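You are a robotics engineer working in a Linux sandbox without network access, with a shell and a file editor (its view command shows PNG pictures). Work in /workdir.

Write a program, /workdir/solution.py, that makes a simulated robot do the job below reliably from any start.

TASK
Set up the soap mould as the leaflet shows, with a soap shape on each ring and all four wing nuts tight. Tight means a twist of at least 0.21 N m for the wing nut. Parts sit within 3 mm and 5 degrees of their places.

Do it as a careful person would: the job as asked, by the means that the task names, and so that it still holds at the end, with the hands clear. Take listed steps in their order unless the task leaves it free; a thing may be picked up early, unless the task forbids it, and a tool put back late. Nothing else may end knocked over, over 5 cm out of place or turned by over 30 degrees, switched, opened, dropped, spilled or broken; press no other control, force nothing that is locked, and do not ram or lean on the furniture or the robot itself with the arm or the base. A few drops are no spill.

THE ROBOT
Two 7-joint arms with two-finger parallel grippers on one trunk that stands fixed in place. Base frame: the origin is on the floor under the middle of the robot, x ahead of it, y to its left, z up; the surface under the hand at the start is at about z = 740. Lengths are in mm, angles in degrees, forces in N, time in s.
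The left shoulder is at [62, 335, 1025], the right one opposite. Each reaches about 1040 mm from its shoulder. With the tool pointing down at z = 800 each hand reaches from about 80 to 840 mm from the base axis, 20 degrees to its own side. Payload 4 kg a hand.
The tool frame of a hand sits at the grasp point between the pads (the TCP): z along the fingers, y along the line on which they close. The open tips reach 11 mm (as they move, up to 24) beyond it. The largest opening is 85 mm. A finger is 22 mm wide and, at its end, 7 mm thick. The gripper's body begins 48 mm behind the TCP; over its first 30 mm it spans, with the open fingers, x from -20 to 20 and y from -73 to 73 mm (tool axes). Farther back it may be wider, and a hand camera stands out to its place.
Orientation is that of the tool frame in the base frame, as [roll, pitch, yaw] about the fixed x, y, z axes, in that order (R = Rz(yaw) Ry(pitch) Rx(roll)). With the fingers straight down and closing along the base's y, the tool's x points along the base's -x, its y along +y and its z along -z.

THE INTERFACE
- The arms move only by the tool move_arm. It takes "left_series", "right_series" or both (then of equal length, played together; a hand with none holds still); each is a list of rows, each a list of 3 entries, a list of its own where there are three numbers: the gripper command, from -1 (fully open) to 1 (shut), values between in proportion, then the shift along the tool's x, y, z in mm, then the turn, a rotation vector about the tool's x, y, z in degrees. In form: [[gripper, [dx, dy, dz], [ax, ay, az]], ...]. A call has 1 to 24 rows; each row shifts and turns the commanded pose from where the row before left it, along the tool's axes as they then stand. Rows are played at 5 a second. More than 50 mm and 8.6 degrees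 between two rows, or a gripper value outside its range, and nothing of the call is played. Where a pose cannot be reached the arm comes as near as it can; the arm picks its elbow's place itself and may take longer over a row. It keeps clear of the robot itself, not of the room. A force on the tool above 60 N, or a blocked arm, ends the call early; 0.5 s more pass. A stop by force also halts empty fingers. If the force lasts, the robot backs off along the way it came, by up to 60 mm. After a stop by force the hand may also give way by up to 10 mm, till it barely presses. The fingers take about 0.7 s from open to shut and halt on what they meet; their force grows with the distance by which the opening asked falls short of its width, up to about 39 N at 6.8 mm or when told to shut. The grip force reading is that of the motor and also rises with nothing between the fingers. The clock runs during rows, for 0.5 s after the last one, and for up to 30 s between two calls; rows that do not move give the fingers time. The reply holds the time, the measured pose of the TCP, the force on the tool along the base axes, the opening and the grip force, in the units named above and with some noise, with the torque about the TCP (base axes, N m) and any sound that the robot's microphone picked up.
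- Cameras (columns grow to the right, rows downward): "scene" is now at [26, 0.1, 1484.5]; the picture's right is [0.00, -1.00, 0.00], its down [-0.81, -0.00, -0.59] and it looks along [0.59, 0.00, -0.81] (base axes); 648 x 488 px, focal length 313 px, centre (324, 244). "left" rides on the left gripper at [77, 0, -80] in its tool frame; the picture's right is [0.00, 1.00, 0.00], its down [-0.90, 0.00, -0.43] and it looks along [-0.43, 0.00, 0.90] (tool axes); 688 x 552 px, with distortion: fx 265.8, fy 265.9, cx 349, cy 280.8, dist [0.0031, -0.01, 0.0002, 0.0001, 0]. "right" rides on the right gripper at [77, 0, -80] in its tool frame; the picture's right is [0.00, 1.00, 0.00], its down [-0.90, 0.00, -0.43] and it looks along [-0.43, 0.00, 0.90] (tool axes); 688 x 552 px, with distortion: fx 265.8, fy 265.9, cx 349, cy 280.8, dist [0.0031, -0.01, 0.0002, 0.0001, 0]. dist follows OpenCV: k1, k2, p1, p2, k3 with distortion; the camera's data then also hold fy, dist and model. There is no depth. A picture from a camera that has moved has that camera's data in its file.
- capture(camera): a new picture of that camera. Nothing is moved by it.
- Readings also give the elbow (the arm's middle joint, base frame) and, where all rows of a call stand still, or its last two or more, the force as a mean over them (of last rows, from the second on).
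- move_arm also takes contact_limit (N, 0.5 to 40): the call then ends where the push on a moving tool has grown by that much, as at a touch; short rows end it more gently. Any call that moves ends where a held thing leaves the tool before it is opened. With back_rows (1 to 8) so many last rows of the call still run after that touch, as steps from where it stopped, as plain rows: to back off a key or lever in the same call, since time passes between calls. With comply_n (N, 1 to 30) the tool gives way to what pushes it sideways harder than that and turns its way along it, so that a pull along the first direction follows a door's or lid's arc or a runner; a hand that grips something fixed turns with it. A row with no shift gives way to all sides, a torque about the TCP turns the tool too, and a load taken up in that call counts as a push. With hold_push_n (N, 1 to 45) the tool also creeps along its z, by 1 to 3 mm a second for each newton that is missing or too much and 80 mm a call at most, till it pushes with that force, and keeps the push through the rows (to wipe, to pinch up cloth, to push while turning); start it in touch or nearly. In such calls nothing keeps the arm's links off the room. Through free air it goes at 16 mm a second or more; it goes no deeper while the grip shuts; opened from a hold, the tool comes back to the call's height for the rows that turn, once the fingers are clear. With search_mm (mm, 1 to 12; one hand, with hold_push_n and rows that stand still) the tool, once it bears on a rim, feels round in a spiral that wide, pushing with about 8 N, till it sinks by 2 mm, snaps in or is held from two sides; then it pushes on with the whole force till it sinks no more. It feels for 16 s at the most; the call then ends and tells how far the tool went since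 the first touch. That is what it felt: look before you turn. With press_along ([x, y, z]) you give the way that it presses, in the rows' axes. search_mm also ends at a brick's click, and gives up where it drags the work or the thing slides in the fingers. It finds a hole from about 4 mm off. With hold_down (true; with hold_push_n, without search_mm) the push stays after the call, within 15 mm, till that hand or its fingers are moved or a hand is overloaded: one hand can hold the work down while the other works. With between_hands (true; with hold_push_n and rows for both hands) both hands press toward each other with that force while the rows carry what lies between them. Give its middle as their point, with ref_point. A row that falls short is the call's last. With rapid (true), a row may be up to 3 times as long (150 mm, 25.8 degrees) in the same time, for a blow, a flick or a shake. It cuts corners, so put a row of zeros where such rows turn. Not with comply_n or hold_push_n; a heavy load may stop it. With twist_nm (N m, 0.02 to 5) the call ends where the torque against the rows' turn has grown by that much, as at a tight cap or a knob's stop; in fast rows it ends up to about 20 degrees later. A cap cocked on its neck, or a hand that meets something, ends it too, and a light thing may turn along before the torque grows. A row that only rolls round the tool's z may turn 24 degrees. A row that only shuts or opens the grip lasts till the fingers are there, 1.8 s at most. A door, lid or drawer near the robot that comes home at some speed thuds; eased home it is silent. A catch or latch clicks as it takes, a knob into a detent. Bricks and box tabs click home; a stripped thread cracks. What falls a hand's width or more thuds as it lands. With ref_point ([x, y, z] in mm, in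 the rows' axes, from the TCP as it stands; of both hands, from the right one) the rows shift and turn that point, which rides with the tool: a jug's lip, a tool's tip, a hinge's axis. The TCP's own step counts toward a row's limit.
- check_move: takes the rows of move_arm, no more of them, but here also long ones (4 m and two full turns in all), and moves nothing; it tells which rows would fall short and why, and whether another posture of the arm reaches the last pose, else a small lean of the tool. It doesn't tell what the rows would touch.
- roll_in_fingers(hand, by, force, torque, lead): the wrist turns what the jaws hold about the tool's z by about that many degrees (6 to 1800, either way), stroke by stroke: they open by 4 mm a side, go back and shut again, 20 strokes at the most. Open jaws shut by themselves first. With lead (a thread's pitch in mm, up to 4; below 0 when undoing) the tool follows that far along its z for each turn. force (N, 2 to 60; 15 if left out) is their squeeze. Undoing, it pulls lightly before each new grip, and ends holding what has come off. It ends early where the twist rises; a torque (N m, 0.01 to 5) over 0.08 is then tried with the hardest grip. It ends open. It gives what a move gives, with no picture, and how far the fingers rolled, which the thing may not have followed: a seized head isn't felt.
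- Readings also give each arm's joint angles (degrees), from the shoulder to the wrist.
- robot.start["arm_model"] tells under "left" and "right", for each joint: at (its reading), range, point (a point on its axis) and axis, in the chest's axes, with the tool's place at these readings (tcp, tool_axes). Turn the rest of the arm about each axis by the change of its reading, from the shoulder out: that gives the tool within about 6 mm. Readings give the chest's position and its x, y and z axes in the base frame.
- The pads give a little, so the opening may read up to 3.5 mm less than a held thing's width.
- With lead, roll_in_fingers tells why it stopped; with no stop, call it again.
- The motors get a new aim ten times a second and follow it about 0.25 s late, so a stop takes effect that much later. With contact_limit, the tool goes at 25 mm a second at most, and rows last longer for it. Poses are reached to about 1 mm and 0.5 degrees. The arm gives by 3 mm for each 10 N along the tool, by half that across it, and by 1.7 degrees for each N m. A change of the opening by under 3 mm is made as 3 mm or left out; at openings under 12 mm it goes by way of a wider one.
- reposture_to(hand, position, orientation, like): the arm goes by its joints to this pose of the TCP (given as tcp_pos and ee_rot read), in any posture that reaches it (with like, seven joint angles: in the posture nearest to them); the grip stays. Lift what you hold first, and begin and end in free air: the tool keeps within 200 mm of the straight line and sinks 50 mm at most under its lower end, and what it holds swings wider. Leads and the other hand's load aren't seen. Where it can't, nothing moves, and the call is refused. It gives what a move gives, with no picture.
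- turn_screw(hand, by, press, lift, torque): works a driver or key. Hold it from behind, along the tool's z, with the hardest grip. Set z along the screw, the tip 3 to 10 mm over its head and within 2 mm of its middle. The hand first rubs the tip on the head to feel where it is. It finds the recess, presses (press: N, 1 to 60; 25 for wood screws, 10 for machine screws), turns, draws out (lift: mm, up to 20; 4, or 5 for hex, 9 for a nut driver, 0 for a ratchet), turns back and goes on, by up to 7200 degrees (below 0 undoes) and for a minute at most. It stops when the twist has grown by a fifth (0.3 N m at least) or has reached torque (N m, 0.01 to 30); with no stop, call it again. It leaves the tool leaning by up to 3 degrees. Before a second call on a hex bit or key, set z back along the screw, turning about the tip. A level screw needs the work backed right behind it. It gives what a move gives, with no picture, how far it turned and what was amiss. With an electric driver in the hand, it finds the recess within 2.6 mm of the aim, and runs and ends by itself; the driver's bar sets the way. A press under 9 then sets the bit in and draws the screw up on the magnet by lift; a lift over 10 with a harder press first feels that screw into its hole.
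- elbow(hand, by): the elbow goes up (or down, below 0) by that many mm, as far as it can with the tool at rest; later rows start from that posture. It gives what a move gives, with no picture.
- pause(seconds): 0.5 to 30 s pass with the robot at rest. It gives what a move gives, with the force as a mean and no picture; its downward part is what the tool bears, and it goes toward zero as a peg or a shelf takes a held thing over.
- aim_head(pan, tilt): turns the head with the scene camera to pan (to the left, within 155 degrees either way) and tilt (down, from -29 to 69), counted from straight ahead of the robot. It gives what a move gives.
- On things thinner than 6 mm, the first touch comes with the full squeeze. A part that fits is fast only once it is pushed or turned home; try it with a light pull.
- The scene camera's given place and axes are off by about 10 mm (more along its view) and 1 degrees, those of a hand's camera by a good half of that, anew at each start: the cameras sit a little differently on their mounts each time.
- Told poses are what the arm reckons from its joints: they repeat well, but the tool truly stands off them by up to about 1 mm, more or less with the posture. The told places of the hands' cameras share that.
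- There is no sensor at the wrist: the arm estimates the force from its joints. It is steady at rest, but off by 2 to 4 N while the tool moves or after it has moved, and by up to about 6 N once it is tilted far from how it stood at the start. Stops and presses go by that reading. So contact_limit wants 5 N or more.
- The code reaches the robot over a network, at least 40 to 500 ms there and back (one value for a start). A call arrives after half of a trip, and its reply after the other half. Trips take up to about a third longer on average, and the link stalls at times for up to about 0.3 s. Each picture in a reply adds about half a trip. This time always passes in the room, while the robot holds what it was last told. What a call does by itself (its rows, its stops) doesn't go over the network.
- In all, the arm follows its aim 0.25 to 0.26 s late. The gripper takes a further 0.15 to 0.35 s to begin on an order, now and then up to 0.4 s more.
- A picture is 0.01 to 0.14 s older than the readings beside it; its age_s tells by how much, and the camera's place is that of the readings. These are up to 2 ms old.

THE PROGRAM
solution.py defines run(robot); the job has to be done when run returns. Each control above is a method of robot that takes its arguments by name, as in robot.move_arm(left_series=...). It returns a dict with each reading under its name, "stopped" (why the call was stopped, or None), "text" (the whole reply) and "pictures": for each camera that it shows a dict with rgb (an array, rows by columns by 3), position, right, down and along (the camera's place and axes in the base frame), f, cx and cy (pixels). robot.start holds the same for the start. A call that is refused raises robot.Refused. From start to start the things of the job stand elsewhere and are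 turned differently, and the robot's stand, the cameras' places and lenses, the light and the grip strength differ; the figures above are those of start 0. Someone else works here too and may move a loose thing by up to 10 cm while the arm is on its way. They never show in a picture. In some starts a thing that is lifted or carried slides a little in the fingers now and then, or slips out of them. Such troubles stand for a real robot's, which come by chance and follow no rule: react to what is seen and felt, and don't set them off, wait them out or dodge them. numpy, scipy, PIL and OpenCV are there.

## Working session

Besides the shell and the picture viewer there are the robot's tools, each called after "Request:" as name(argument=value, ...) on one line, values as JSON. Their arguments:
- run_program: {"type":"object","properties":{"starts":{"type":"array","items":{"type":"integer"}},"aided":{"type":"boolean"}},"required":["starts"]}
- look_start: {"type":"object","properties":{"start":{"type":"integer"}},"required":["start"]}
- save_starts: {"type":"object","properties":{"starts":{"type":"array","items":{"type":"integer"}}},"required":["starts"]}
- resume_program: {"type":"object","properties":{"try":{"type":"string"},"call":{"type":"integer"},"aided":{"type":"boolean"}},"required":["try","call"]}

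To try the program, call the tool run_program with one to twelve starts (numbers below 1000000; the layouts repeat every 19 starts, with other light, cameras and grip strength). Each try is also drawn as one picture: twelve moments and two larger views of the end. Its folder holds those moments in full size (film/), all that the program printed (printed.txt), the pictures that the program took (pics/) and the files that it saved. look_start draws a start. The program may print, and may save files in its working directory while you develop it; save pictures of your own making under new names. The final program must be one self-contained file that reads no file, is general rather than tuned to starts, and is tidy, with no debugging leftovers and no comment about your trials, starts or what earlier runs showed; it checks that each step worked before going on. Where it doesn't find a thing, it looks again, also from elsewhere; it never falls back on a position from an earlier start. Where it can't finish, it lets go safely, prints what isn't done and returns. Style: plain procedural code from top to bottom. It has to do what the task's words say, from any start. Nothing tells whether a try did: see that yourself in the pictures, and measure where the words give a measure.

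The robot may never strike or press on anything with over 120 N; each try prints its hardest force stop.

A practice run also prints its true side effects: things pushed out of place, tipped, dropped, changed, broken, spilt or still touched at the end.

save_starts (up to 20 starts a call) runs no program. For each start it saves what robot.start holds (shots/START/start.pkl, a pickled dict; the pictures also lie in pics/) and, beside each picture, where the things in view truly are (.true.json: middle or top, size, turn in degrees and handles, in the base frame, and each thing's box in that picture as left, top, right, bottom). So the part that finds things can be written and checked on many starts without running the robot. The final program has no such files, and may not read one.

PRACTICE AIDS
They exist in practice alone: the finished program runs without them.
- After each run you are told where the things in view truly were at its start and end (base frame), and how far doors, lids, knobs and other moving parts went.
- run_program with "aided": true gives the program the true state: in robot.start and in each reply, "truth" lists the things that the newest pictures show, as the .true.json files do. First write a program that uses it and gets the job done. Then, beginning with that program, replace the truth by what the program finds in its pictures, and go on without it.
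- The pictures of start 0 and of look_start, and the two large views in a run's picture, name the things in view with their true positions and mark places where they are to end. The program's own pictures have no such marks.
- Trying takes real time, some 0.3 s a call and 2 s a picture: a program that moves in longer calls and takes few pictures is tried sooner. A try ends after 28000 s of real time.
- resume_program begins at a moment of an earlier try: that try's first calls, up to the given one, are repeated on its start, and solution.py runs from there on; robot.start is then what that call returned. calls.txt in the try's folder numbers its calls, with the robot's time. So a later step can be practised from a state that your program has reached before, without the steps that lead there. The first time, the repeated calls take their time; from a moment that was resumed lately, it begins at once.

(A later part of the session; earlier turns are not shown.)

```bash
cd /workdir; cut -c1-230 runs/028_start14/debug.txt | grep -v "pause" | head -210
```

```text
  # 2 move_arm right {} t 270.6 [330.1, -334.8, 1030.1] [-179.9, 0.0, 89.9] w 0.0 F [0.7, 1.3, 0.5] M [-0.43, 0.13, 0.03]  []
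  # 3 move_arm left {} t 276.2 [231.6, 448.5, 900.8] [180.0, -22.3, -76.6] w 84.8 F [-0.6, -0.2, -0.9] M [0.1, 0.17, 0.12]  []
  # 4 move_arm left {} t 277.9 [214.6, 431.6, 844.8] [179.9, -24.6, -90.5] w 84.8 F [0.2, -0.5, -1.5] M [-0.03, 0.19, 0.1]  []
  # 5 move_arm left {} t 278.8 [213.9, 431.8, 816.9] [179.8, -24.5, -90.5] w 84.8 F [0.0, -1.4, -0.1] M [0.25, 0.21, 0.1]  []
  # 6 move_arm left {} t 279.7 [214.9, 431.7, 818.3] [179.9, -24.4, -90.5] w 84.8 F [-0.7, -3.1, -1.1] M [0.36, 0.01, 0.08]  []
      line up 2 [-0.37  0.   -0.72] 0.04
  # 7 move_arm left {'contact_limit': 8} t 282.3 [214.7, 431.7, 794.0] [179.9, -24.5, -90.5] w 84.8 F [1.1, -1.1, -0.4] M [0.02, 0.16, 0.14]  []
  # 8 move_arm left {} t 284.2 [215.1, 431.5, 884.0] [179.9, -24.3, -90.5] w 84.8 F [-0.9, -3.2, -1.0] M [0.42, 0.03, 0.05]  []
  # 9 move_arm left {} t 285.1 [215.0, 431.5, 883.6] [179.9, -24.4, -90.5] w 84.8 F [-1.3, -3.0, -0.7] M [0.38, -0.03, 0.07]  []
  # 10 move_arm right {} t 286.4 [330.3, -334.8, 1031.0] [-179.8, 0.1, 89.9] w 8.0 F [0.8, 0.0, 0.5] M [-0.12, 0.34, 0.1]  []
  # 11 move_arm right {} t 287.3 [330.3, -334.8, 1031.1] [-179.8, 0.1, 89.9] w 8.0 F [0.9, -0.1, 0.5] M [-0.1, 0.34, 0.1]  []
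  # 12 move_arm right {} t 289.0 [330.3, -334.8, 1031.0] [-179.8, 0.1, 89.9] w 85.2 F [0.8, -0.1, 0.6] M [-0.11, 0.34, 0.1]  []
  # 13 move_arm left {} t 295.6 [431.4, 109.8, 988.8] [-179.7, -7.7, 68.3] w 84.8 F [1.4, -0.8, -0.8] M [0.19, 0.41, -0.03]  []
  # 14 move_arm left {} t 297.1 [461.4, 66.8, 1004.0] [179.8, -4.8, 89.9] w 84.8 F [-0.6, -0.3, -0.2] M [-0.07, 0.11, 0.01]  []
  # 17 move_arm left {} t 299.9 [361.3, 66.4, 1004.4] [179.8, -4.8, 90.0] w 84.8 F [2.7, -0.7, -0.9] M [0.09, 0.38, 0.11]  []
  # 20 move_arm left {} t 304.6 [328.2, 480.5, 1031.0] [180.0, -0.3, 90.0] w 84.8 F [-0.8, -0.9, -1.1] M [0.27, -0.11, 0.09]  []
  # 21 reposture_to left {'position': [330.0, 480.0, 1030.0], 'orientation': [180.0, 0.0, 89.99999999999999]} t 307.3 [330.1, 480.2, 1030.0] [180.0, -0.2, 90.0] w 84.8 F [-0.6, -0.3, -1.2] M [-0.07, -0.06, 0.09]  []
  # 22 move_arm right {} t 309.2 [330.3, -293.9, 979.6] [-179.9, 0.0, 130.2] w 85.2 F [-0.4, 1.1, -0.2] M [-0.27, -0.02, 0.09]  []
  # 25 move_arm right {} t 313.5 [366.4, -297.0, 980.5] [-179.9, -0.1, 45.5] w 85.2 F [1.3, 0.2, -0.3] M [-0.35, 0.23, -0.01]  []
  # 28 move_arm right {} t 318.1 [367.7, -215.1, 979.3] [179.8, -0.1, -45.1] w 85.2 F [0.6, -0.2, 0.3] M [-0.06, 0.03, -0.06]  []
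  # 31 move_arm right {} t 322.4 [329.2, -210.7, 979.7] [-179.7, 0.1, -129.7] w 85.2 F [0.5, 1.5, -1.2] M [-0.3, 0.35, -0.07]  []
      stock end wall 0.91 err [ 1.  -0.6 -0. ] -0.1 tilt 0.0/0
      stock long divider 0.91 err [ 1.1 -0.3  0. ] -0.1 tilt 0.0/0
      stock cross divider 0.94 err [1.4 0.6 0. ] -0.1 tilt 0.0/0
      stock cross divider 0.91 err [ 0.9 -0.1 -0. ] -0.1 tilt 0.0/0
      found 0.14 end wall 0.25 err [70.3 28.8 -8. ] -124.7 tilt 0.0/0
      fallen end wall 0.62 err [  1.5 -10.3  16.5] 0.2 tilt 15.0/75
end wall right 196 RELAY 
  # 34 move_arm right {} t 343.6 [423.8, -104.9, 862.9] [179.9, 0.0, -24.3] w 85.2 F [1.5, 0.5, 0.3] M [-0.23, 0.32, -0.04]  []
  # 35 move_arm right {} t 345.4 [422.6, -104.1, 832.0] [-179.8, 0.2, -23.7] w 29.2 F [1.1, 0.8, 1.5] M [-0.25, 0.08, -0.16]  []
      near end wall 0.28 err [  2.7 -11.5  16.5] 0.1 tilt 15.0/75
Trying again: the end wall is not where it was.
  # 38 move_arm right {} t 348.7 [422.1, -103.8, 922.3] [-179.8, 0.1, -23.7] w 29.2 F [0.5, 1.7, -1.2] M [-0.41, 0.04, 0.02]  []
  # 39 move_arm right {} t 350.4 [422.1, -103.8, 922.0] [-179.8, 0.2, -23.7] w 85.2 F [0.5, 1.6, -0.9] M [-0.41, 0.03, 0.02]  []
  # 40 move_arm right {} t 354.1 [329.1, -334.8, 1029.9] [179.5, 0.0, 90.0] w 85.2 F [1.4, 1.1, -1.1] M [-0.24, 0.41, 0.0]  []
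  # 41 move_arm left {} t 357.0 [461.3, 65.3, 1004.3] [-180.0, -5.1, 90.1] w 84.8 F [-1.2, 0.0, -0.5] M [0.03, -0.08, -0.06]  []
  # 44 move_arm left {} t 359.9 [360.8, 66.8, 1003.7] [179.8, -4.9, 90.1] w 84.8 F [-0.7, 0.4, 0.1] M [0.15, -0.1, 0.02]  []
  # 47 move_arm left {} t 365.0 [331.8, 479.1, 1031.0] [-179.7, 0.0, 89.7] w 84.8 F [0.9, 0.0, 1.8] M [0.02, 0.16, 0.01]  []
  # 48 reposture_to left {'position': [330.0, 480.0, 1030.0], 'orientation': [180.0, 0.0, 89.99999999999999]} t 367.8 [330.3, 480.0, 1029.9] [179.8, 0.0, 90.2] w 84.8 F [-0.1, 0.1, 1.4] M [-0.17, 0.11, 0.01]  []
  # 49 move_arm right {} t 370.4 [354.5, -79.2, 980.2] [-179.7, -0.3, 167.6] w 85.2 F [0.5, -0.2, -0.6] M [-0.3, 0.02, 0.0]  []
  # 52 move_arm right {} t 374.8 [385.7, -38.0, 981.2] [180.0, 0.1, 82.5] w 85.2 F [1.2, -0.3, -0.1] M [0.05, 0.2, 0.02]  []
  # 55 move_arm right {} t 379.3 [430.9, -96.9, 978.9] [-179.8, 0.2, -7.9] w 85.2 F [1.5, 1.6, 0.4] M [-0.41, 0.27, 0.08]  []
  # 58 move_arm right {} t 383.6 [376.7, -144.1, 979.7] [-179.7, 0.2, -92.6] w 85.2 F [0.7, 0.6, -0.2] M [-0.18, 0.22, 0.15]  []
      stock end wall 0.79 err [ 1.3  0.8 -0. ] -0.1 tilt 0.0/0
      stock long divider 0.78 err [1.4 0.6 0. ] -0.1 tilt 0.0/0
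      stock cross divider 0.83 err [ 1.5  1.4 -0. ] 0.1 tilt 0.0/0
      stock cross divider 0.73 err [0.6 0.7 0. ] -0.1 tilt 0.0/0
      stock end wall 0.43 err [  4.8 -11.8  21.5] -0.1 tilt 9.5/75
      found 0.35 end wall 0.35 err [-22.   -7.6   8. ] -177.0 tilt 0.0/75
      found 0.27 end wall 0.34 err [-65.2 104.4  -0. ] 117.9 tilt 0.0/75
      found 0.20 end wall 0.34 err [10.3 13.1  0. ] 179.7 tilt 0.0/75
      found 0.19 end wall 0.39 err [-72.3 185.6   8. ] 117.9 tilt 0.0/75
      fallen end wall 0.81 err [1.  0.3 0.4] -0.1 tilt 107.0/75
end wall right 51 RELAY HANDOVER
  # 61 move_arm right {} t 409.5 [410.6, -106.7, 912.5] [-179.9, 0.4, 94.0] w 85.2 F [-0.8, 0.6, -0.9] M [-0.28, -0.02, -0.06]  []
  # 62 move_arm right {} t 412.2 [421.1, -93.8, 853.9] [-179.9, 0.0, 155.5] w 85.2 F [-0.1, 0.7, 0.6] M [-0.25, 0.18, 0.14]  []
  # 63 move_arm right {} t 413.7 [422.4, -94.6, 805.2] [179.8, -0.4, 156.0] w 51.2 F [0.7, 2.3, 1.5] M [-0.51, 0.24, 0.19]  []
      near end wall 0.82 err [0.5 0.6 0.4] -0.2 tilt 107.0/75
  # 66 move_arm right {} t 416.0 [421.7, -93.3, 798.6] [-179.8, -0.1, 156.0] w 51.2 F [0.7, 0.0, 0.8] M [0.01, 0.21, 0.09]  []
  # 67 move_arm right {'contact_limit': 8} t 418.5 [422.0, -93.1, 764.4] [-180.0, 0.3, 156.0] w 51.2 F [0.2, 0.7, 0.9] M [-0.18, 0.16, 0.2]  []
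  # 68 move_arm right {} t 420.3 [422.0, -93.1, 764.5] [-180.0, 0.3, 156.0] w 41.1 F [0.2, 0.6, 0.9] M [-0.17, 0.16, 0.2]  []
      width 41.1 41.6
  # 69 move_arm right {} t 421.6 [421.9, -93.4, 784.4] [-180.0, 0.3, 156.0] w 41.1 F [1.9, 0.2, -1.8] M [-0.16, 0.24, -0.06]  []
  # 70 move_arm right {} t 427.1 [462.5, -47.1, 934.4] [154.7, 1.3, 24.9] w 41.1 F [0.7, 0.6, -1.4] M [-0.2, 0.27, 0.03]  []
  # 71 move_arm right {} t 429.6 [476.8, -29.3, 950.2] [144.6, 1.8, -26.4] w 41.1 F [-0.4, 0.9, -1.2] M [-0.18, 0.22, 0.34]  ['right hand out of reach, approached as far as the arm can: row 9 (row 9: joint 6 at its end (1 is at th
      SHORT right [519.  21. 998.] [477. -29. 950.] [ 46.4  60.9  16.2  34.7   1.2 117.8 -59.8]
  # 72 move_arm right {} t 431.3 [418.7, -50.2, 1030.2] [-179.7, -0.1, -26.3] w 41.1 F [1.4, 0.3, -1.3] M [-0.03, 0.29, 0.18]  []
  # 73 reposture_to right {'position': [420.0, -50.0, 1030.0], 'orientation': [179.99999999999997, 0.0, -165.78315083139353]} t 443.0 [420.2, -49.7, 1029.9] [180.0, 0.0, -166.0] w 41.1 F [0.7, 0.6, -0.7] M [-0.29, 0.1, 0.07]  []
  # 74 move_arm right {} t 448.6 [465.1, -18.0, 1015.7] [151.8, 1.3, 31.8] w 41.1 F [0.5, 1.2, -0.3] M [-0.22, 0.18, 0.16]  []
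  # 75 move_arm right {} t 450.6 [474.9, -10.3, 1011.9] [145.5, 1.7, -6.1] w 41.1 F [0.8, 0.2, -1.5] M [-0.14, 0.44, 0.26]  ['right hand out of reach, approached as far as the arm can: row 6 (row 6: joint 6 at its end (1 is at the
Trying again: the hand was unable to reach its goal.
  # 76 move_arm right {} t 456.1 [423.9, -90.6, 894.9] [178.6, 0.2, 149.3] w 41.1 F [1.2, -0.2, 0.5] M [-0.13, 0.18, 0.05]  []
  # 77 move_arm right {} t 457.5 [421.7, -94.4, 809.4] [179.9, -0.1, 155.5] w 41.1 F [0.6, 0.9, 0.1] M [-0.27, 0.14, 0.04]  []
  # 78 move_arm right {} t 458.6 [421.9, -93.2, 782.3] [180.0, -0.2, 156.1] w 41.1 F [0.1, -0.1, 0.7] M [-0.1, 0.04, 0.11]  []
  # 79 move_arm right {} t 459.7 [422.1, -93.7, 782.6] [180.0, -0.1, 156.0] w 41.1 F [0.7, -0.1, -0.3] M [-0.3, 0.19, 0.12]  []
  # 80 move_arm right {} t 460.6 [421.0, -93.6, 782.1] [-180.0, -0.1, 156.1] w 41.1 F [0.4, 0.5, -0.4] M [-0.32, 0.13, 0.16]  []
  # 81 move_arm right {} t 461.7 [421.2, -93.8, 782.0] [180.0, 0.0, 155.9] w 41.1 F [0.6, -0.3, -1.1] M [-0.18, 0.28, 0.27]  []
      line up 4 [0.38 0.07 0.39] -0.05
  # 82 move_arm right {'contact_limit': 8} t 464.4 [421.1, -93.7, 764.7] [179.8, 0.3, 155.8] w 41.1 F [1.3, -0.7, 0.6] M [-0.06, 0.2, 0.13] stopped in row 10 (right hand): the force on the tool changed by as much as was asked; the
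  # 83 move_arm right {} t 466.1 [421.2, -93.7, 764.7] [-180.0, -0.2, 155.8] w 47.9 F [1.4, 0.0, -0.2] M [-0.17, 0.28, 0.13]  []
  # 84 move_arm right {} t 468.0 [420.8, -93.2, 854.8] [-180.0, -0.1, 155.7] w 47.9 F [0.4, -0.3, 1.1] M [-0.12, 0.19, 0.08]  []
  # 85 move_arm right {} t 469.6 [420.8, -94.1, 854.9] [-180.0, -0.2, 155.8] w 84.8 F [1.1, 0.5, 0.0] M [-0.22, 0.34, 0.02]  []
  # 86 move_arm right {} t 472.6 [328.9, -335.0, 1029.4] [179.9, 0.0, 89.6] w 84.8 F [0.9, -0.4, -1.3] M [-0.14, 0.3, 0.03]  []
  # 87 move_arm left {} t 476.3 [460.6, 67.3, 1004.9] [-179.9, -5.2, 90.1] w 84.8 F [0.1, 0.6, -0.9] M [-0.09, -0.01, 0.01]  []
  # 90 move_arm left {} t 479.0 [360.8, 67.0, 1003.3] [179.6, -4.7, 90.1] w 84.8 F [0.4, -0.8, -0.6] M [0.06, 0.19, 0.05]  []
  # 93 move_arm left {} t 484.2 [332.3, 477.9, 1029.1] [-179.9, -0.1, 89.5] w 84.8 F [-0.5, 0.2, -0.9] M [-0.1, -0.02, 0.05]  []
  # 94 reposture_to left {'position': [330.0, 480.0, 1030.0], 'orientation': [180.0, 0.0, 89.99999999999999]} t 487.2 [330.4, 480.2, 1030.0] [-179.9, -0.1, 89.9] w 84.8 F [0.5, -1.1, -1.2] M [0.07, 0.07, 0.11]  []
  # 95 move_arm right {} t 490.0 [355.1, -81.7, 980.8] [-180.0, 0.1, 167.6] w 84.8 F [0.2, 0.1, 1.1] M [-0.2, -0.09, 0.01]  []
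  # 98 move_arm right {} t 494.3 [380.2, -40.3, 980.0] [-179.9, -0.2, 82.5] w 84.8 F [1.3, 0.3, 0.1] M [-0.21, 0.22, 0.01]  []
  # 101 move_arm right {} t 498.9 [426.0, -99.7, 979.1] [-179.9, 0.0, -7.5] w 84.8 F [1.8, -0.2, 1.5] M [-0.11, 0.3, 0.01]  []
  # 104 move_arm right {} t 503.2 [370.8, -146.5, 980.7] [-179.8, -0.1, -92.3] w 84.8 F [1.7, 0.9, 0.5] M [-0.3, 0.44, 0.03]  []
      stock end wall 0.78 err [ 1.2  0.5 -0. ] -0.1 tilt 0.0/0
      stock long divider 0.79 err [1.3 0.5 0. ] -0.1 tilt 0.0/0
      stock cross divider 0.82 err [ 1.5  0.9 -0. ] 0.1 tilt 0.0/0
      stock cross divider 0.75 err [0.7 0.  0. ] -0.1 tilt 0.0/0
      stock end wall 0.83 err [ 0.5 -0.1  0.1] 0.2 tilt 106.3/75
end wall right 51 RELAY HANDOVER
  # 107 move_arm right {} t 515.9 [408.3, -106.2, 913.5] [-179.8, 0.1, 94.1] w 84.8 F [-0.1, -0.2, 1.1] M [-0.07, 0.06, 0.11]  []
  # 108 move_arm right {} t 518.6 [423.0, -93.4, 855.4] [179.9, -0.1, 155.9] w 84.8 F [0.8, 0.8, 0.5] M [-0.24, 0.12, 0.16]  []
  # 109 move_arm right {} t 520.1 [422.2, -93.6, 803.4] [179.9, 0.2, 156.2] w 50.8 F [1.2, -0.2, 0.8] M [-0.02, 0.31, 0.18]  []
      near end wall 0.83 err [0.2 0.1 0.1] 0.1 tilt 106.3/75
  # 112 move_arm right {} t 522.4 [420.6, -92.6, 798.1] [-180.0, -0.3, 156.2] w 50.8 F [0.4, 0.1, 0.9] M [-0.08, 0.16, 0.19]  []
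  # 113 move_arm right {'contact_limit': 8} t 524.9 [421.1, -93.2, 764.6] [179.9, 0.1, 156.2] w 50.8 F [0.4, 0.7, 0.6] M [-0.36, 0.12, 0.07]  []
  # 114 move_arm right {} t 526.7 [421.3, -93.1, 764.8] [179.9, 0.1, 156.2] w 41.1 F [0.6, 0.8, 0.5] M [-0.36, 0.12, 0.06]  []
      width 41.1 41.6
  # 115 move_arm right {} t 528.0 [421.3, -93.2, 785.5] [179.8, 0.2, 156.2] w 41.1 F [1.7, 0.8, 0.2] M [-0.18, 0.27, -0.05]  []
  # 116 move_arm right {} t 533.5 [462.5, -45.0, 935.0] [154.0, 1.4, 22.6] w 41.1 F [1.1, 0.8, -0.7] M [-0.33, 0.39, 0.05]  []
  # 117 move_arm right {} t 536.0 [477.7, -29.1, 951.0] [145.2, 2.1, -26.1] w 41.1 F [0.4, 1.6, -0.1] M [-0.49, 0.37, 0.09]  ['right hand out of reach, approached as far as the arm can: row 8 (row 8: joint 6 at its end (1 is at th
      SHORT right [520.  21. 999.] [478. -29. 951.] [ 47.6  60.7  21.4  35.2  -2.6 117.4 -57.5]
  # 118 move_arm right {} t 538.5 [420.3, -49.6, 1029.9] [179.8, -0.2, -25.7] w 41.1 F [1.1, 0.0, -0.1] M [-0.23, 0.23, 0.08]  []
  # 119 reposture_to right {'position': [420.0, -50.0, 1030.0], 'orientation': [-180.0, 0.0, -165.61098299528385]} t 550.8 [419.7, -49.4, 1030.5] [180.0, 0.1, -165.6] w 41.1 F [1.4, -0.2, 0.9] M [-0.09, 0.27, 0.01]  []
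  # 120 move_arm right {} t 556.3 [464.7, -18.2, 1015.7] [152.0, 1.4, 32.0] w 41.1 F [2.3, 0.1, -0.8] M [-0.12, 0.24, -0.12]  []
  # 121 move_arm right {} t 558.9 [475.7, -10.5, 1013.8] [146.6, 0.9, -8.1] w 41.1 F [0.5, 0.7, -1.0] M [-0.4, 0.32, 0.14]  ['right hand out of reach, approached as far as the arm can: row 7 (row 7: joint 6 at its end (1 is at the
Trying again: the hand was unable to reach its goal.
  # 122 move_arm right {} t 564.4 [424.4, -90.3, 894.6] [178.7, 0.1, 149.3] w 41.1 F [1.3, 0.7, -0.5] M [-0.38, 0.22, 0.12]  []
  # 123 move_arm right {} t 565.9 [420.2, -92.7, 809.4] [-179.8, 0.2, 156.5] w 41.1 F [1.3, 0.3, 0.3] M [-0.15, 0.18, 0.16]  []
  # 124 move_arm right {} t 567.0 [421.6, -93.3, 782.1] [179.9, 0.3, 156.2] w 41.1 F [0.4, 0.0, 0.3] M [-0.15, 0.11, 0.12]  []
      line up 1 [-0.22  0.23  0.58] -0.09
  # 125 move_arm right {'contact_limit': 8} t 569.8 [421.7, -93.3, 764.6] [179.9, 0.3, 156.1] w 41.1 F [-0.1, -1.1, 1.6] M [0.12, 0.25, 0.24] stopped in row 10 (right hand): the force on the tool changed by as much as was asked; t
  # 126 move_arm right {} t 571.1 [421.7, -93.3, 764.6] [179.9, 0.3, 156.1] w 47.9 F [0.4, -0.8, 0.9] M [0.12, 0.28, 0.21]  []
  # 127 move_arm right {} t 573.0 [421.9, -93.8, 855.0] [179.9, 0.3, 156.1] w 47.9 F [1.3, 0.3, 0.5] M [-0.32, 0.23, 0.04]  []
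  # 128 move_arm right {} t 574.5 [421.8, -93.4, 854.1] [179.9, 0.3, 156.1] w 84.8 F [-0.1, 0.3, -0.5] M [-0.21, -0.03, -0.06]  []
  # 129 move_arm right {} t 577.5 [330.7, -334.9, 1031.7] [180.0, 0.2, 89.8] w 84.8 F [1.2, 0.8, 1.1] M [-0.21, 0.21, 0.07]  []
  # 130 move_arm left {} t 581.1 [460.8, 67.7, 1003.2] [-179.8, -5.1, 90.2] w 84.8 F [-1.2, -0.6, -1.0] M [0.09, -0.08, -0.05]  []
  # 133 move_arm left {} t 583.9 [360.1, 67.3, 1003.2] [179.6, -5.1, 89.9] w 84.8 F [-0.1, -0.4, -0.2] M [0.2, 0.04, 0.1]  []
  # 136 move_arm left {} t 589.0 [330.8, 478.3, 1028.6] [179.9, 0.2, 89.7] w 84.8 F [0.4, 1.0, -0.7] M [-0.03, 0.21, -0.06]  []
  # 137 move_arm right {} t 591.7 [354.1, -80.8, 980.9] [-180.0, -0.3, 168.1] w 84.8 F [1.1, -0.7, -0.3] M [0.0, 0.23, 0.11]  []
  # 140 move_arm right {} t 596.1 [379.8, -39.5, 979.0] [-180.0, -0.1, 82.5] w 84.8 F [-0.6, 0.1, -0.2] M [-0.17, 0.09, -0.08]  []
  # 143 move_arm right {} t 600.6 [425.9, -99.2, 980.7] [179.7, 0.0, -7.2] w 84.8 F [-1.0, 0.4, -0.2] M [-0.21, 0.02, -0.14]  []
  # 146 move_arm right {} t 604.9 [370.9, -146.0, 979.7] [-179.8, 0.2, -92.4] w 84.8 F [1.7, 0.8, 0.1] M [-0.27, 0.29, 0.11]  []
      stock end wall 0.68 err [ 1.3  0.6 -0. ] -0.2 tilt 0.0/0
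      stock long divider 0.79 err [ 1.3  0.5 -0. ] -0.1 tilt 0.0/0
      stock cross divider 0.64 err [-0.2  0.5 -8. ] -0.2 tilt 0.0/0
      stock cross divider 0.75 err [0.1 0.7 0. ] -0.1 tilt 0.0/0
      stock end wall 0.86 err [1.1 0.1 0. ] 0.2 tilt 106.6/75
end wall right 51 RELAY HANDOVER
  # 149 move_arm right {} t 614.9 [421.6, -93.5, 854.0] [-180.0, 0.2, -23.9] w 84.8 F [0.6, 0.0, 1.6] M [-0.15, 0.16, 0.06]  []
  # 150 move_arm right {} t 616.3 [422.6, -92.9, 804.4] [-179.9, -0.2, -23.9] w 50.8 F [2.0, 0.3, 1.2] M [-0.11, 0.37, 0.18]  []
      near end wall 0.88 err [ 0.6 -0.2  0. ] 0.2 tilt 106.6/75
  # 153 move_arm right {} t 618.7 [421.9, -93.6, 798.2] [-180.0, 0.2, -23.9] w 50.8 F [0.6, 0.7, -0.3] M [-0.21, 0.09, 0.13]  []
  # 154 move_arm right {'contact_limit': 8} t 621.2 [421.7, -93.7, 763.5] [-180.0, 0.2, -23.9] w 50.8 F [0.7, -0.3, 1.9] M [0.05, 0.23, 0.12]  []
  # 155 move_arm right {} t 623.1 [422.1, -93.8, 763.7] [-179.8, -0.1, -23.9] w 41.1 F [1.2, 0.2, 1.5] M [-0.18, 0.25, 0.09]  []
      width 41.1 41.6
  # 156 move_arm right {} t 624.4 [421.8, -93.8, 783.9] [-179.8, -0.2, -23.9] w 41.1 F [1.6, -1.0, -1.3] M [-0.03, 0.37, 0.0]  []
  # 157 move_arm right {} t 627.2 [483.6, -33.0, 955.0] [-143.1, -2.0, -12.4] w 41.1 F [1.6, -0.3, 0.1] M [-0.29, 0.04, 0.12]  []
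  # 158 elbow right {'by': 200} t 628.7 [483.3, -32.9, 954.7] [-143.1, -2.0, -12.4] w 41.1 F [1.6, -0.5, 0.6] M [-0.23, -0.02, 0.14]  ['right hand out of reach, approached as far as the arm can: row 1']
  # 159 move_arm right {} t 630.0 [514.0, -3.3, 987.8] [-124.6, -2.7, -7.3] w 41.1 F [1.3, -0.3, -0.2] M [-0.24, -0.15, 0.06]  []
  # 160 elbow right {'by': 200} t 631.5 [514.5, -3.5, 987.8] [-124.6, -2.7, -7.4] w 41.1 F [1.7, -0.2, 0.1] M [-0.23, -0.02, 0.07]  ['right hand out of reach, approached as far as the arm can: row 1']
  # 161 move_arm right {} t 632.3 [523.7, 5.8, 998.2] [-118.1, -3.0, -5.7] w 41.1 F [2.2, -2.2, -0.1] M [-0.17, 0.02, 0.01]  []
  # 162 move_arm left {} t 637.2 [460.7, 109.7, 1088.1] [135.2, 0.2, 0.2] w 46.1 F [-0.6, -1.8, -0.3] M [0.14, -0.01, 0.01]  []
      meeting end wall 0.88 err [-0.4 -0.8 -0.4] 0.4 tilt 43.3/137
  # 167 move_arm left {} t 641.9 [458.6, 56.8, 1040.9] [136.6, 0.4, 0.4] w 46.1 F [-0.9, -1.6, -0.5] M [0.05, 0.02, 0.34]  []
  # 168 move_arm left {'contact_limit': 8} t 645.2 [458.2, 23.2, 1005.1] [136.6, 0.4, 0.4] w 46.1 F [-0.6, -2.2, -1.6] M [0.04, 0.07, 0.21]  []
  # 169 move_arm left {} t 647.2 [458.5, 23.3, 1005.4] [136.6, 0.4, 0.5] w 12.1 F [-0.3, -2.3, -1.6] M [0.04, 0.13, 0.1]  []
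      taker None 12.1 [-0.3 -2.3 -1.6] [ 1.2 -2.6  1.2]
  # 170 move_arm right {} t 648.7 [523.9, 5.7, 999.0] [-117.9, -3.1, -5.9] w 70.0 F [1.0, -2.7, 1.4] M [-0.34, -0.18, -0.06]  []
  # 171 move_arm right {} t 651.0 [510.3, -99.5, 1055.0] [-117.9, -3.2, -5.9] w 70.0 F [0.9, -0.2, 1.3] M [-0.33, -0.18, -0.19]  []
  # 172 move_arm right {} t 652.3 [510.3, -99.1, 1054.7] [-117.9, -3.1, -5.9] w 84.8 F [1.1, -0.6, 1.0] M [-0.28, -0.1, -0.15]  []
  # 173 move_arm right {} t 653.4 [491.8, -122.8, 1052.3] [-124.0, -2.9, 3.5] w 84.8 F [0.8, -0.5, 1.0] M [-0.23, -0.08, 0.0]  []
  # 174 elbow right {'by': 200} t 654.4 [491.8, -122.9, 1051.8] [-124.0, -2.9, 4.0] w 84.8 F [1.0, -0.6, 1.2] M [-0.31, -0.16, 0.04]  ['right hand out of reach, approached as far as the arm can: row 1']
  # 175 move_arm right {} t 655.5 [475.1, -147.2, 1049.7] [-130.5, -2.6, 13.3] w 84.8 F [1.6, -0.6, 0.3] M [-0.26, 0.04, 0.1]  []
  # 176 elbow right {'by': 200} t 656.5 [475.0, -146.8, 1049.7] [-130.5, -2.5, 13.3] w 84.8 F [2.0, 0.4, 0.4] M [-0.38, 0.1, 0.09]  ['right hand out of reach, approached as far as the arm can: row 1']
  # 177 move_arm right {} t 660.5 [329.3, -335.2, 1030.5] [-179.8, -0.2, 90.1] w 84.8 F [1.8, 0.2, 1.4] M [-0.13, 0.22, 0.07]  []
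  # 178 move_arm left {} t 665.2 [461.2, -124.5, 819.3] [-179.8, 0.0, -90.0] w 12.1 F [0.5, -0.2, 1.4] M [-0.01, 0.15, -0.02]  []
  # 179 move_arm left {} t 666.2 [460.2, -124.6, 792.1] [-179.8, 0.1, -90.0] w 12.1 F [-0.9, -0.9, -0.7] M [0.07, 0.02, 0.07]  []
  # 180 move_arm left {} t 667.1 [460.3, -124.6, 792.2] [-179.8, 0.1, -90.0] w 12.1 F [-0.8, -1.0, -0.7] M [0.09, 0.03, 0.07]  []
  # 181 move_arm left {} t 668.0 [460.3, -124.5, 792.2] [-179.8, 0.1, -90.0] w 12.1 F [-0.8, -1.0, -0.7] M [0.07, 0.03, 0.07]  []
  # 182 move_arm left {} t 668.8 [459.3, -125.5, 792.1] [-179.8, 0.1, -90.0] w 12.1 F [-0.8, -0.6, -0.6] M [0.15, 0.01, 0.06]  []
  # 183 move_arm left {} t 669.7 [460.4, -125.5, 792.9] [-179.8, 0.1, -90.0] w 12.1 F [-0.8, 0.9, 0.4] M [-0.07, -0.04, 0.06]  []
  # 184 move_arm left {} t 670.6 [459.6, -125.6, 792.5] [-179.8, 0.1, -90.0] w 12.1 F [0.9, 0.2, -0.8] M [0.07, 0.08, -0.06]  []
      line up 5 [-0.36  0.31 -0.57] 0.0
  # 185 move_arm left {'contact_limit': 8} t 673.5 [459.7, -124.9, 774.4] [-179.8, 0.1, -90.0] w 12.1 F [0.5, -0.1, -1.2] M [0.1, 0.02, 0.06] stopped in row 10 (left hand): the force on the tool changed by as much as was asked; th
  # 186 move_arm left {} t 674.8 [459.7, -124.9, 774.4] [-179.8, 0.1, -90.0] w 19.2 F [0.8, -0.4, -1.7] M [0.06, 0.05, 0.06]  []
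  # 187 move_arm left {} t 676.7 [459.8, -125.1, 863.6] [-179.8, 0.1, -90.0] w 19.2 F [-0.2, -1.0, -1.5] M [0.08, -0.1, -0.09]  []
  # 188 move_arm left {} t 678.4 [460.0, -125.3, 864.3] [-179.8, 0.1, -90.0] w 85.2 F [-0.2, -1.1, -1.5] M [0.09, -0.09, -0.1]  []
  # 189 move_arm left {} t 683.9 [334.2, 454.0, 1023.9] [-179.8, 0.1, 82.6] w 85.2 F [1.6, -0.4, -0.2] M [0.03, 0.14, -0.04]  []
  # 190 move_arm left {} t 684.8 [330.1, 480.0, 1029.9] [179.8, -0.1, 89.8] w 85.2 F [0.0, 0.0, -1.0] M [0.1, -0.05, -0.02]  []
  # 191 reposture_to left {'position': [330.0, 480.0, 1030.0], 'orientation': [180.0, 0.0, 89.99999999999999]} t 687.6 [330.0, 479.8, 1029.7] [179.8, -0.1, 89.8] w 85.2 F [2.0, -1.5, -0.4] M [0.27, 0.22, 0.06]  []
  # 192 move_arm right {} t 690.2 [412.2, -122.3, 979.4] [-179.8, -0.2, 155.3] w 84.8 F [0.8, 0.1, 0.5] M [-0.06, 0.16, 0.11]  []
  # 195 move_arm right {} t 694.6 [477.2, -94.6, 980.1] [-179.9, 0.1, 70.4] w 84.8 F [0.9, -1.3, -0.4] M [-0.03, 0.26, 0.07]  []
  # 198 move_arm right {} t 699.4 [510.0, -162.7, 979.9] [-180.0, -0.1, -19.6] w 84.8 F [1.2, 0.6, 0.7] M [-0.25, 0.39, 0.18]  []
  # 201 move_arm right {} t 703.7 [446.4, -195.2, 979.7] [-179.8, -0.1, -104.8] w 84.8 F [0.2, 0.7, 0.5] M [-0.06, 0.01, 0.05]  []
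      stock end wall 0.89 err [1.2 0.3 0. ] -0.1 tilt 0.0/0
      stock long divider 0.82 err [ 1.3  0.4 -0. ] -0.0 tilt 0.0/0
      stock heart 0.87 err [ 1.4  0.6 -0. ] -0.8 tilt 0.0/0
      stock star 0.93 err [-0.3  0.5 -0. ] -0.1 tilt 0.0/0
      found 0.78 end wall 0.87 err [ 0.7  0.3 -0. ] -180.0 tilt 0.0/180
end wall right 140  
  # 204 move_arm right {} t 713.0 [459.8, -146.4, 893.4] [-179.7, -0.1, 82.1] w 84.8 F [1.4, 1.0, 1.0] M [-0.16, 0.24, 0.13]  []
  # 205 move_arm right {} t 714.3 [460.8, -145.0, 864.0] [179.8, -0.1, 89.9] w 84.8 F [0.0, -0.4, 0.3] M [-0.01, 0.21, 0.24]  []
      hover end wall 0.95 err [ 0.8  0.4 -0. ] 179.8 tilt 0.0/180
  # 208 move_arm right {} t 718.0 [461.2, -144.6, 817.7] [-179.7, -0.1, 89.9] w 20.7 F [-0.5, 0.0, 1.5] M [-0.25, 0.11, 0.17]  []
      near end wall 0.91 err [ 0.9 -0.7 -0. ] 179.7 tilt 0.0/180
  # 211 move_arm right {} t 720.3 [460.4, -145.5, 812.3] [179.9, 0.4, 89.9] w 20.7 F [0.5, 0.8, 0.9] M [-0.31, 0.14, 0.22]  []
  # 212 move_arm right {'contact_limit': 8} t 723.0 [460.3, -145.6, 773.8] [179.9, -0.1, 89.9] w 20.7 F [1.0, 1.4, 1.6] M [-0.34, 0.19, 0.11]  []
  # 213 move_arm right {} t 724.3 [460.0, -145.5, 774.3] [179.9, -0.1, 89.6] w 12.1 F [1.5, 0.4, 2.1] M [-0.24, 0.2, 0.09]  []
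      width 12.1 11.4
  # 214 move_arm right {} t 725.6 [460.3, -145.6, 794.5] [179.9, -0.1, 89.5] w 12.1 F [1.2, 1.5, -1.4] M [-0.31, 0.24, 0.01]  []
  # 215 move_arm right {} t 729.6 [403.9, 203.8, 892.4] [179.9, -0.3, -176.2] w 12.1 F [0.4, -0.6, 0.2] M [-0.14, 0.08, -0.06]  []
  # 216 move_arm left {} t 731.2 [339.5, 449.5, 1000.6] [-179.9, 14.9, 105.2] w 85.2 F [1.7, -0.8, 0.7] M [0.05, 0.43, 0.16]  []
      side view 0.47 [-1.   1.7  0.4]
      trials [0.9, 0.84, 0.84, 0.84]
      held 0.90 mould 0.79 slid [0.1 0.3 0.4] [0.  0.1 0. ]
             end wall 0.90 err [ 1.1  0.7 -0.3] 179.7 tilt 0.4/180
      off [  1.    0.1 -54.8] [-0.1 -0.4  0.2]
  # 221 move_arm right {'contact_limit': 10} t 737.3 [405.3, 202.7, 837.2] [-180.0, 0.2, -175.8] w 12.1 F [0.6, 0.7, -0.4] M [-0.29, 0.13, 0.16]  []
      side view 0.47 [-1.3  1.9  0.5]
      trials [0.9, 0.84, 0.84, 0.84]
      held 0.90 mould 0.77 slid [ 0.  -0.   0.1] [0.  0.1 0. ]
             end wall 0.90 err [1.5 0.4 0.1] -179.9 tilt 0.1/180
```

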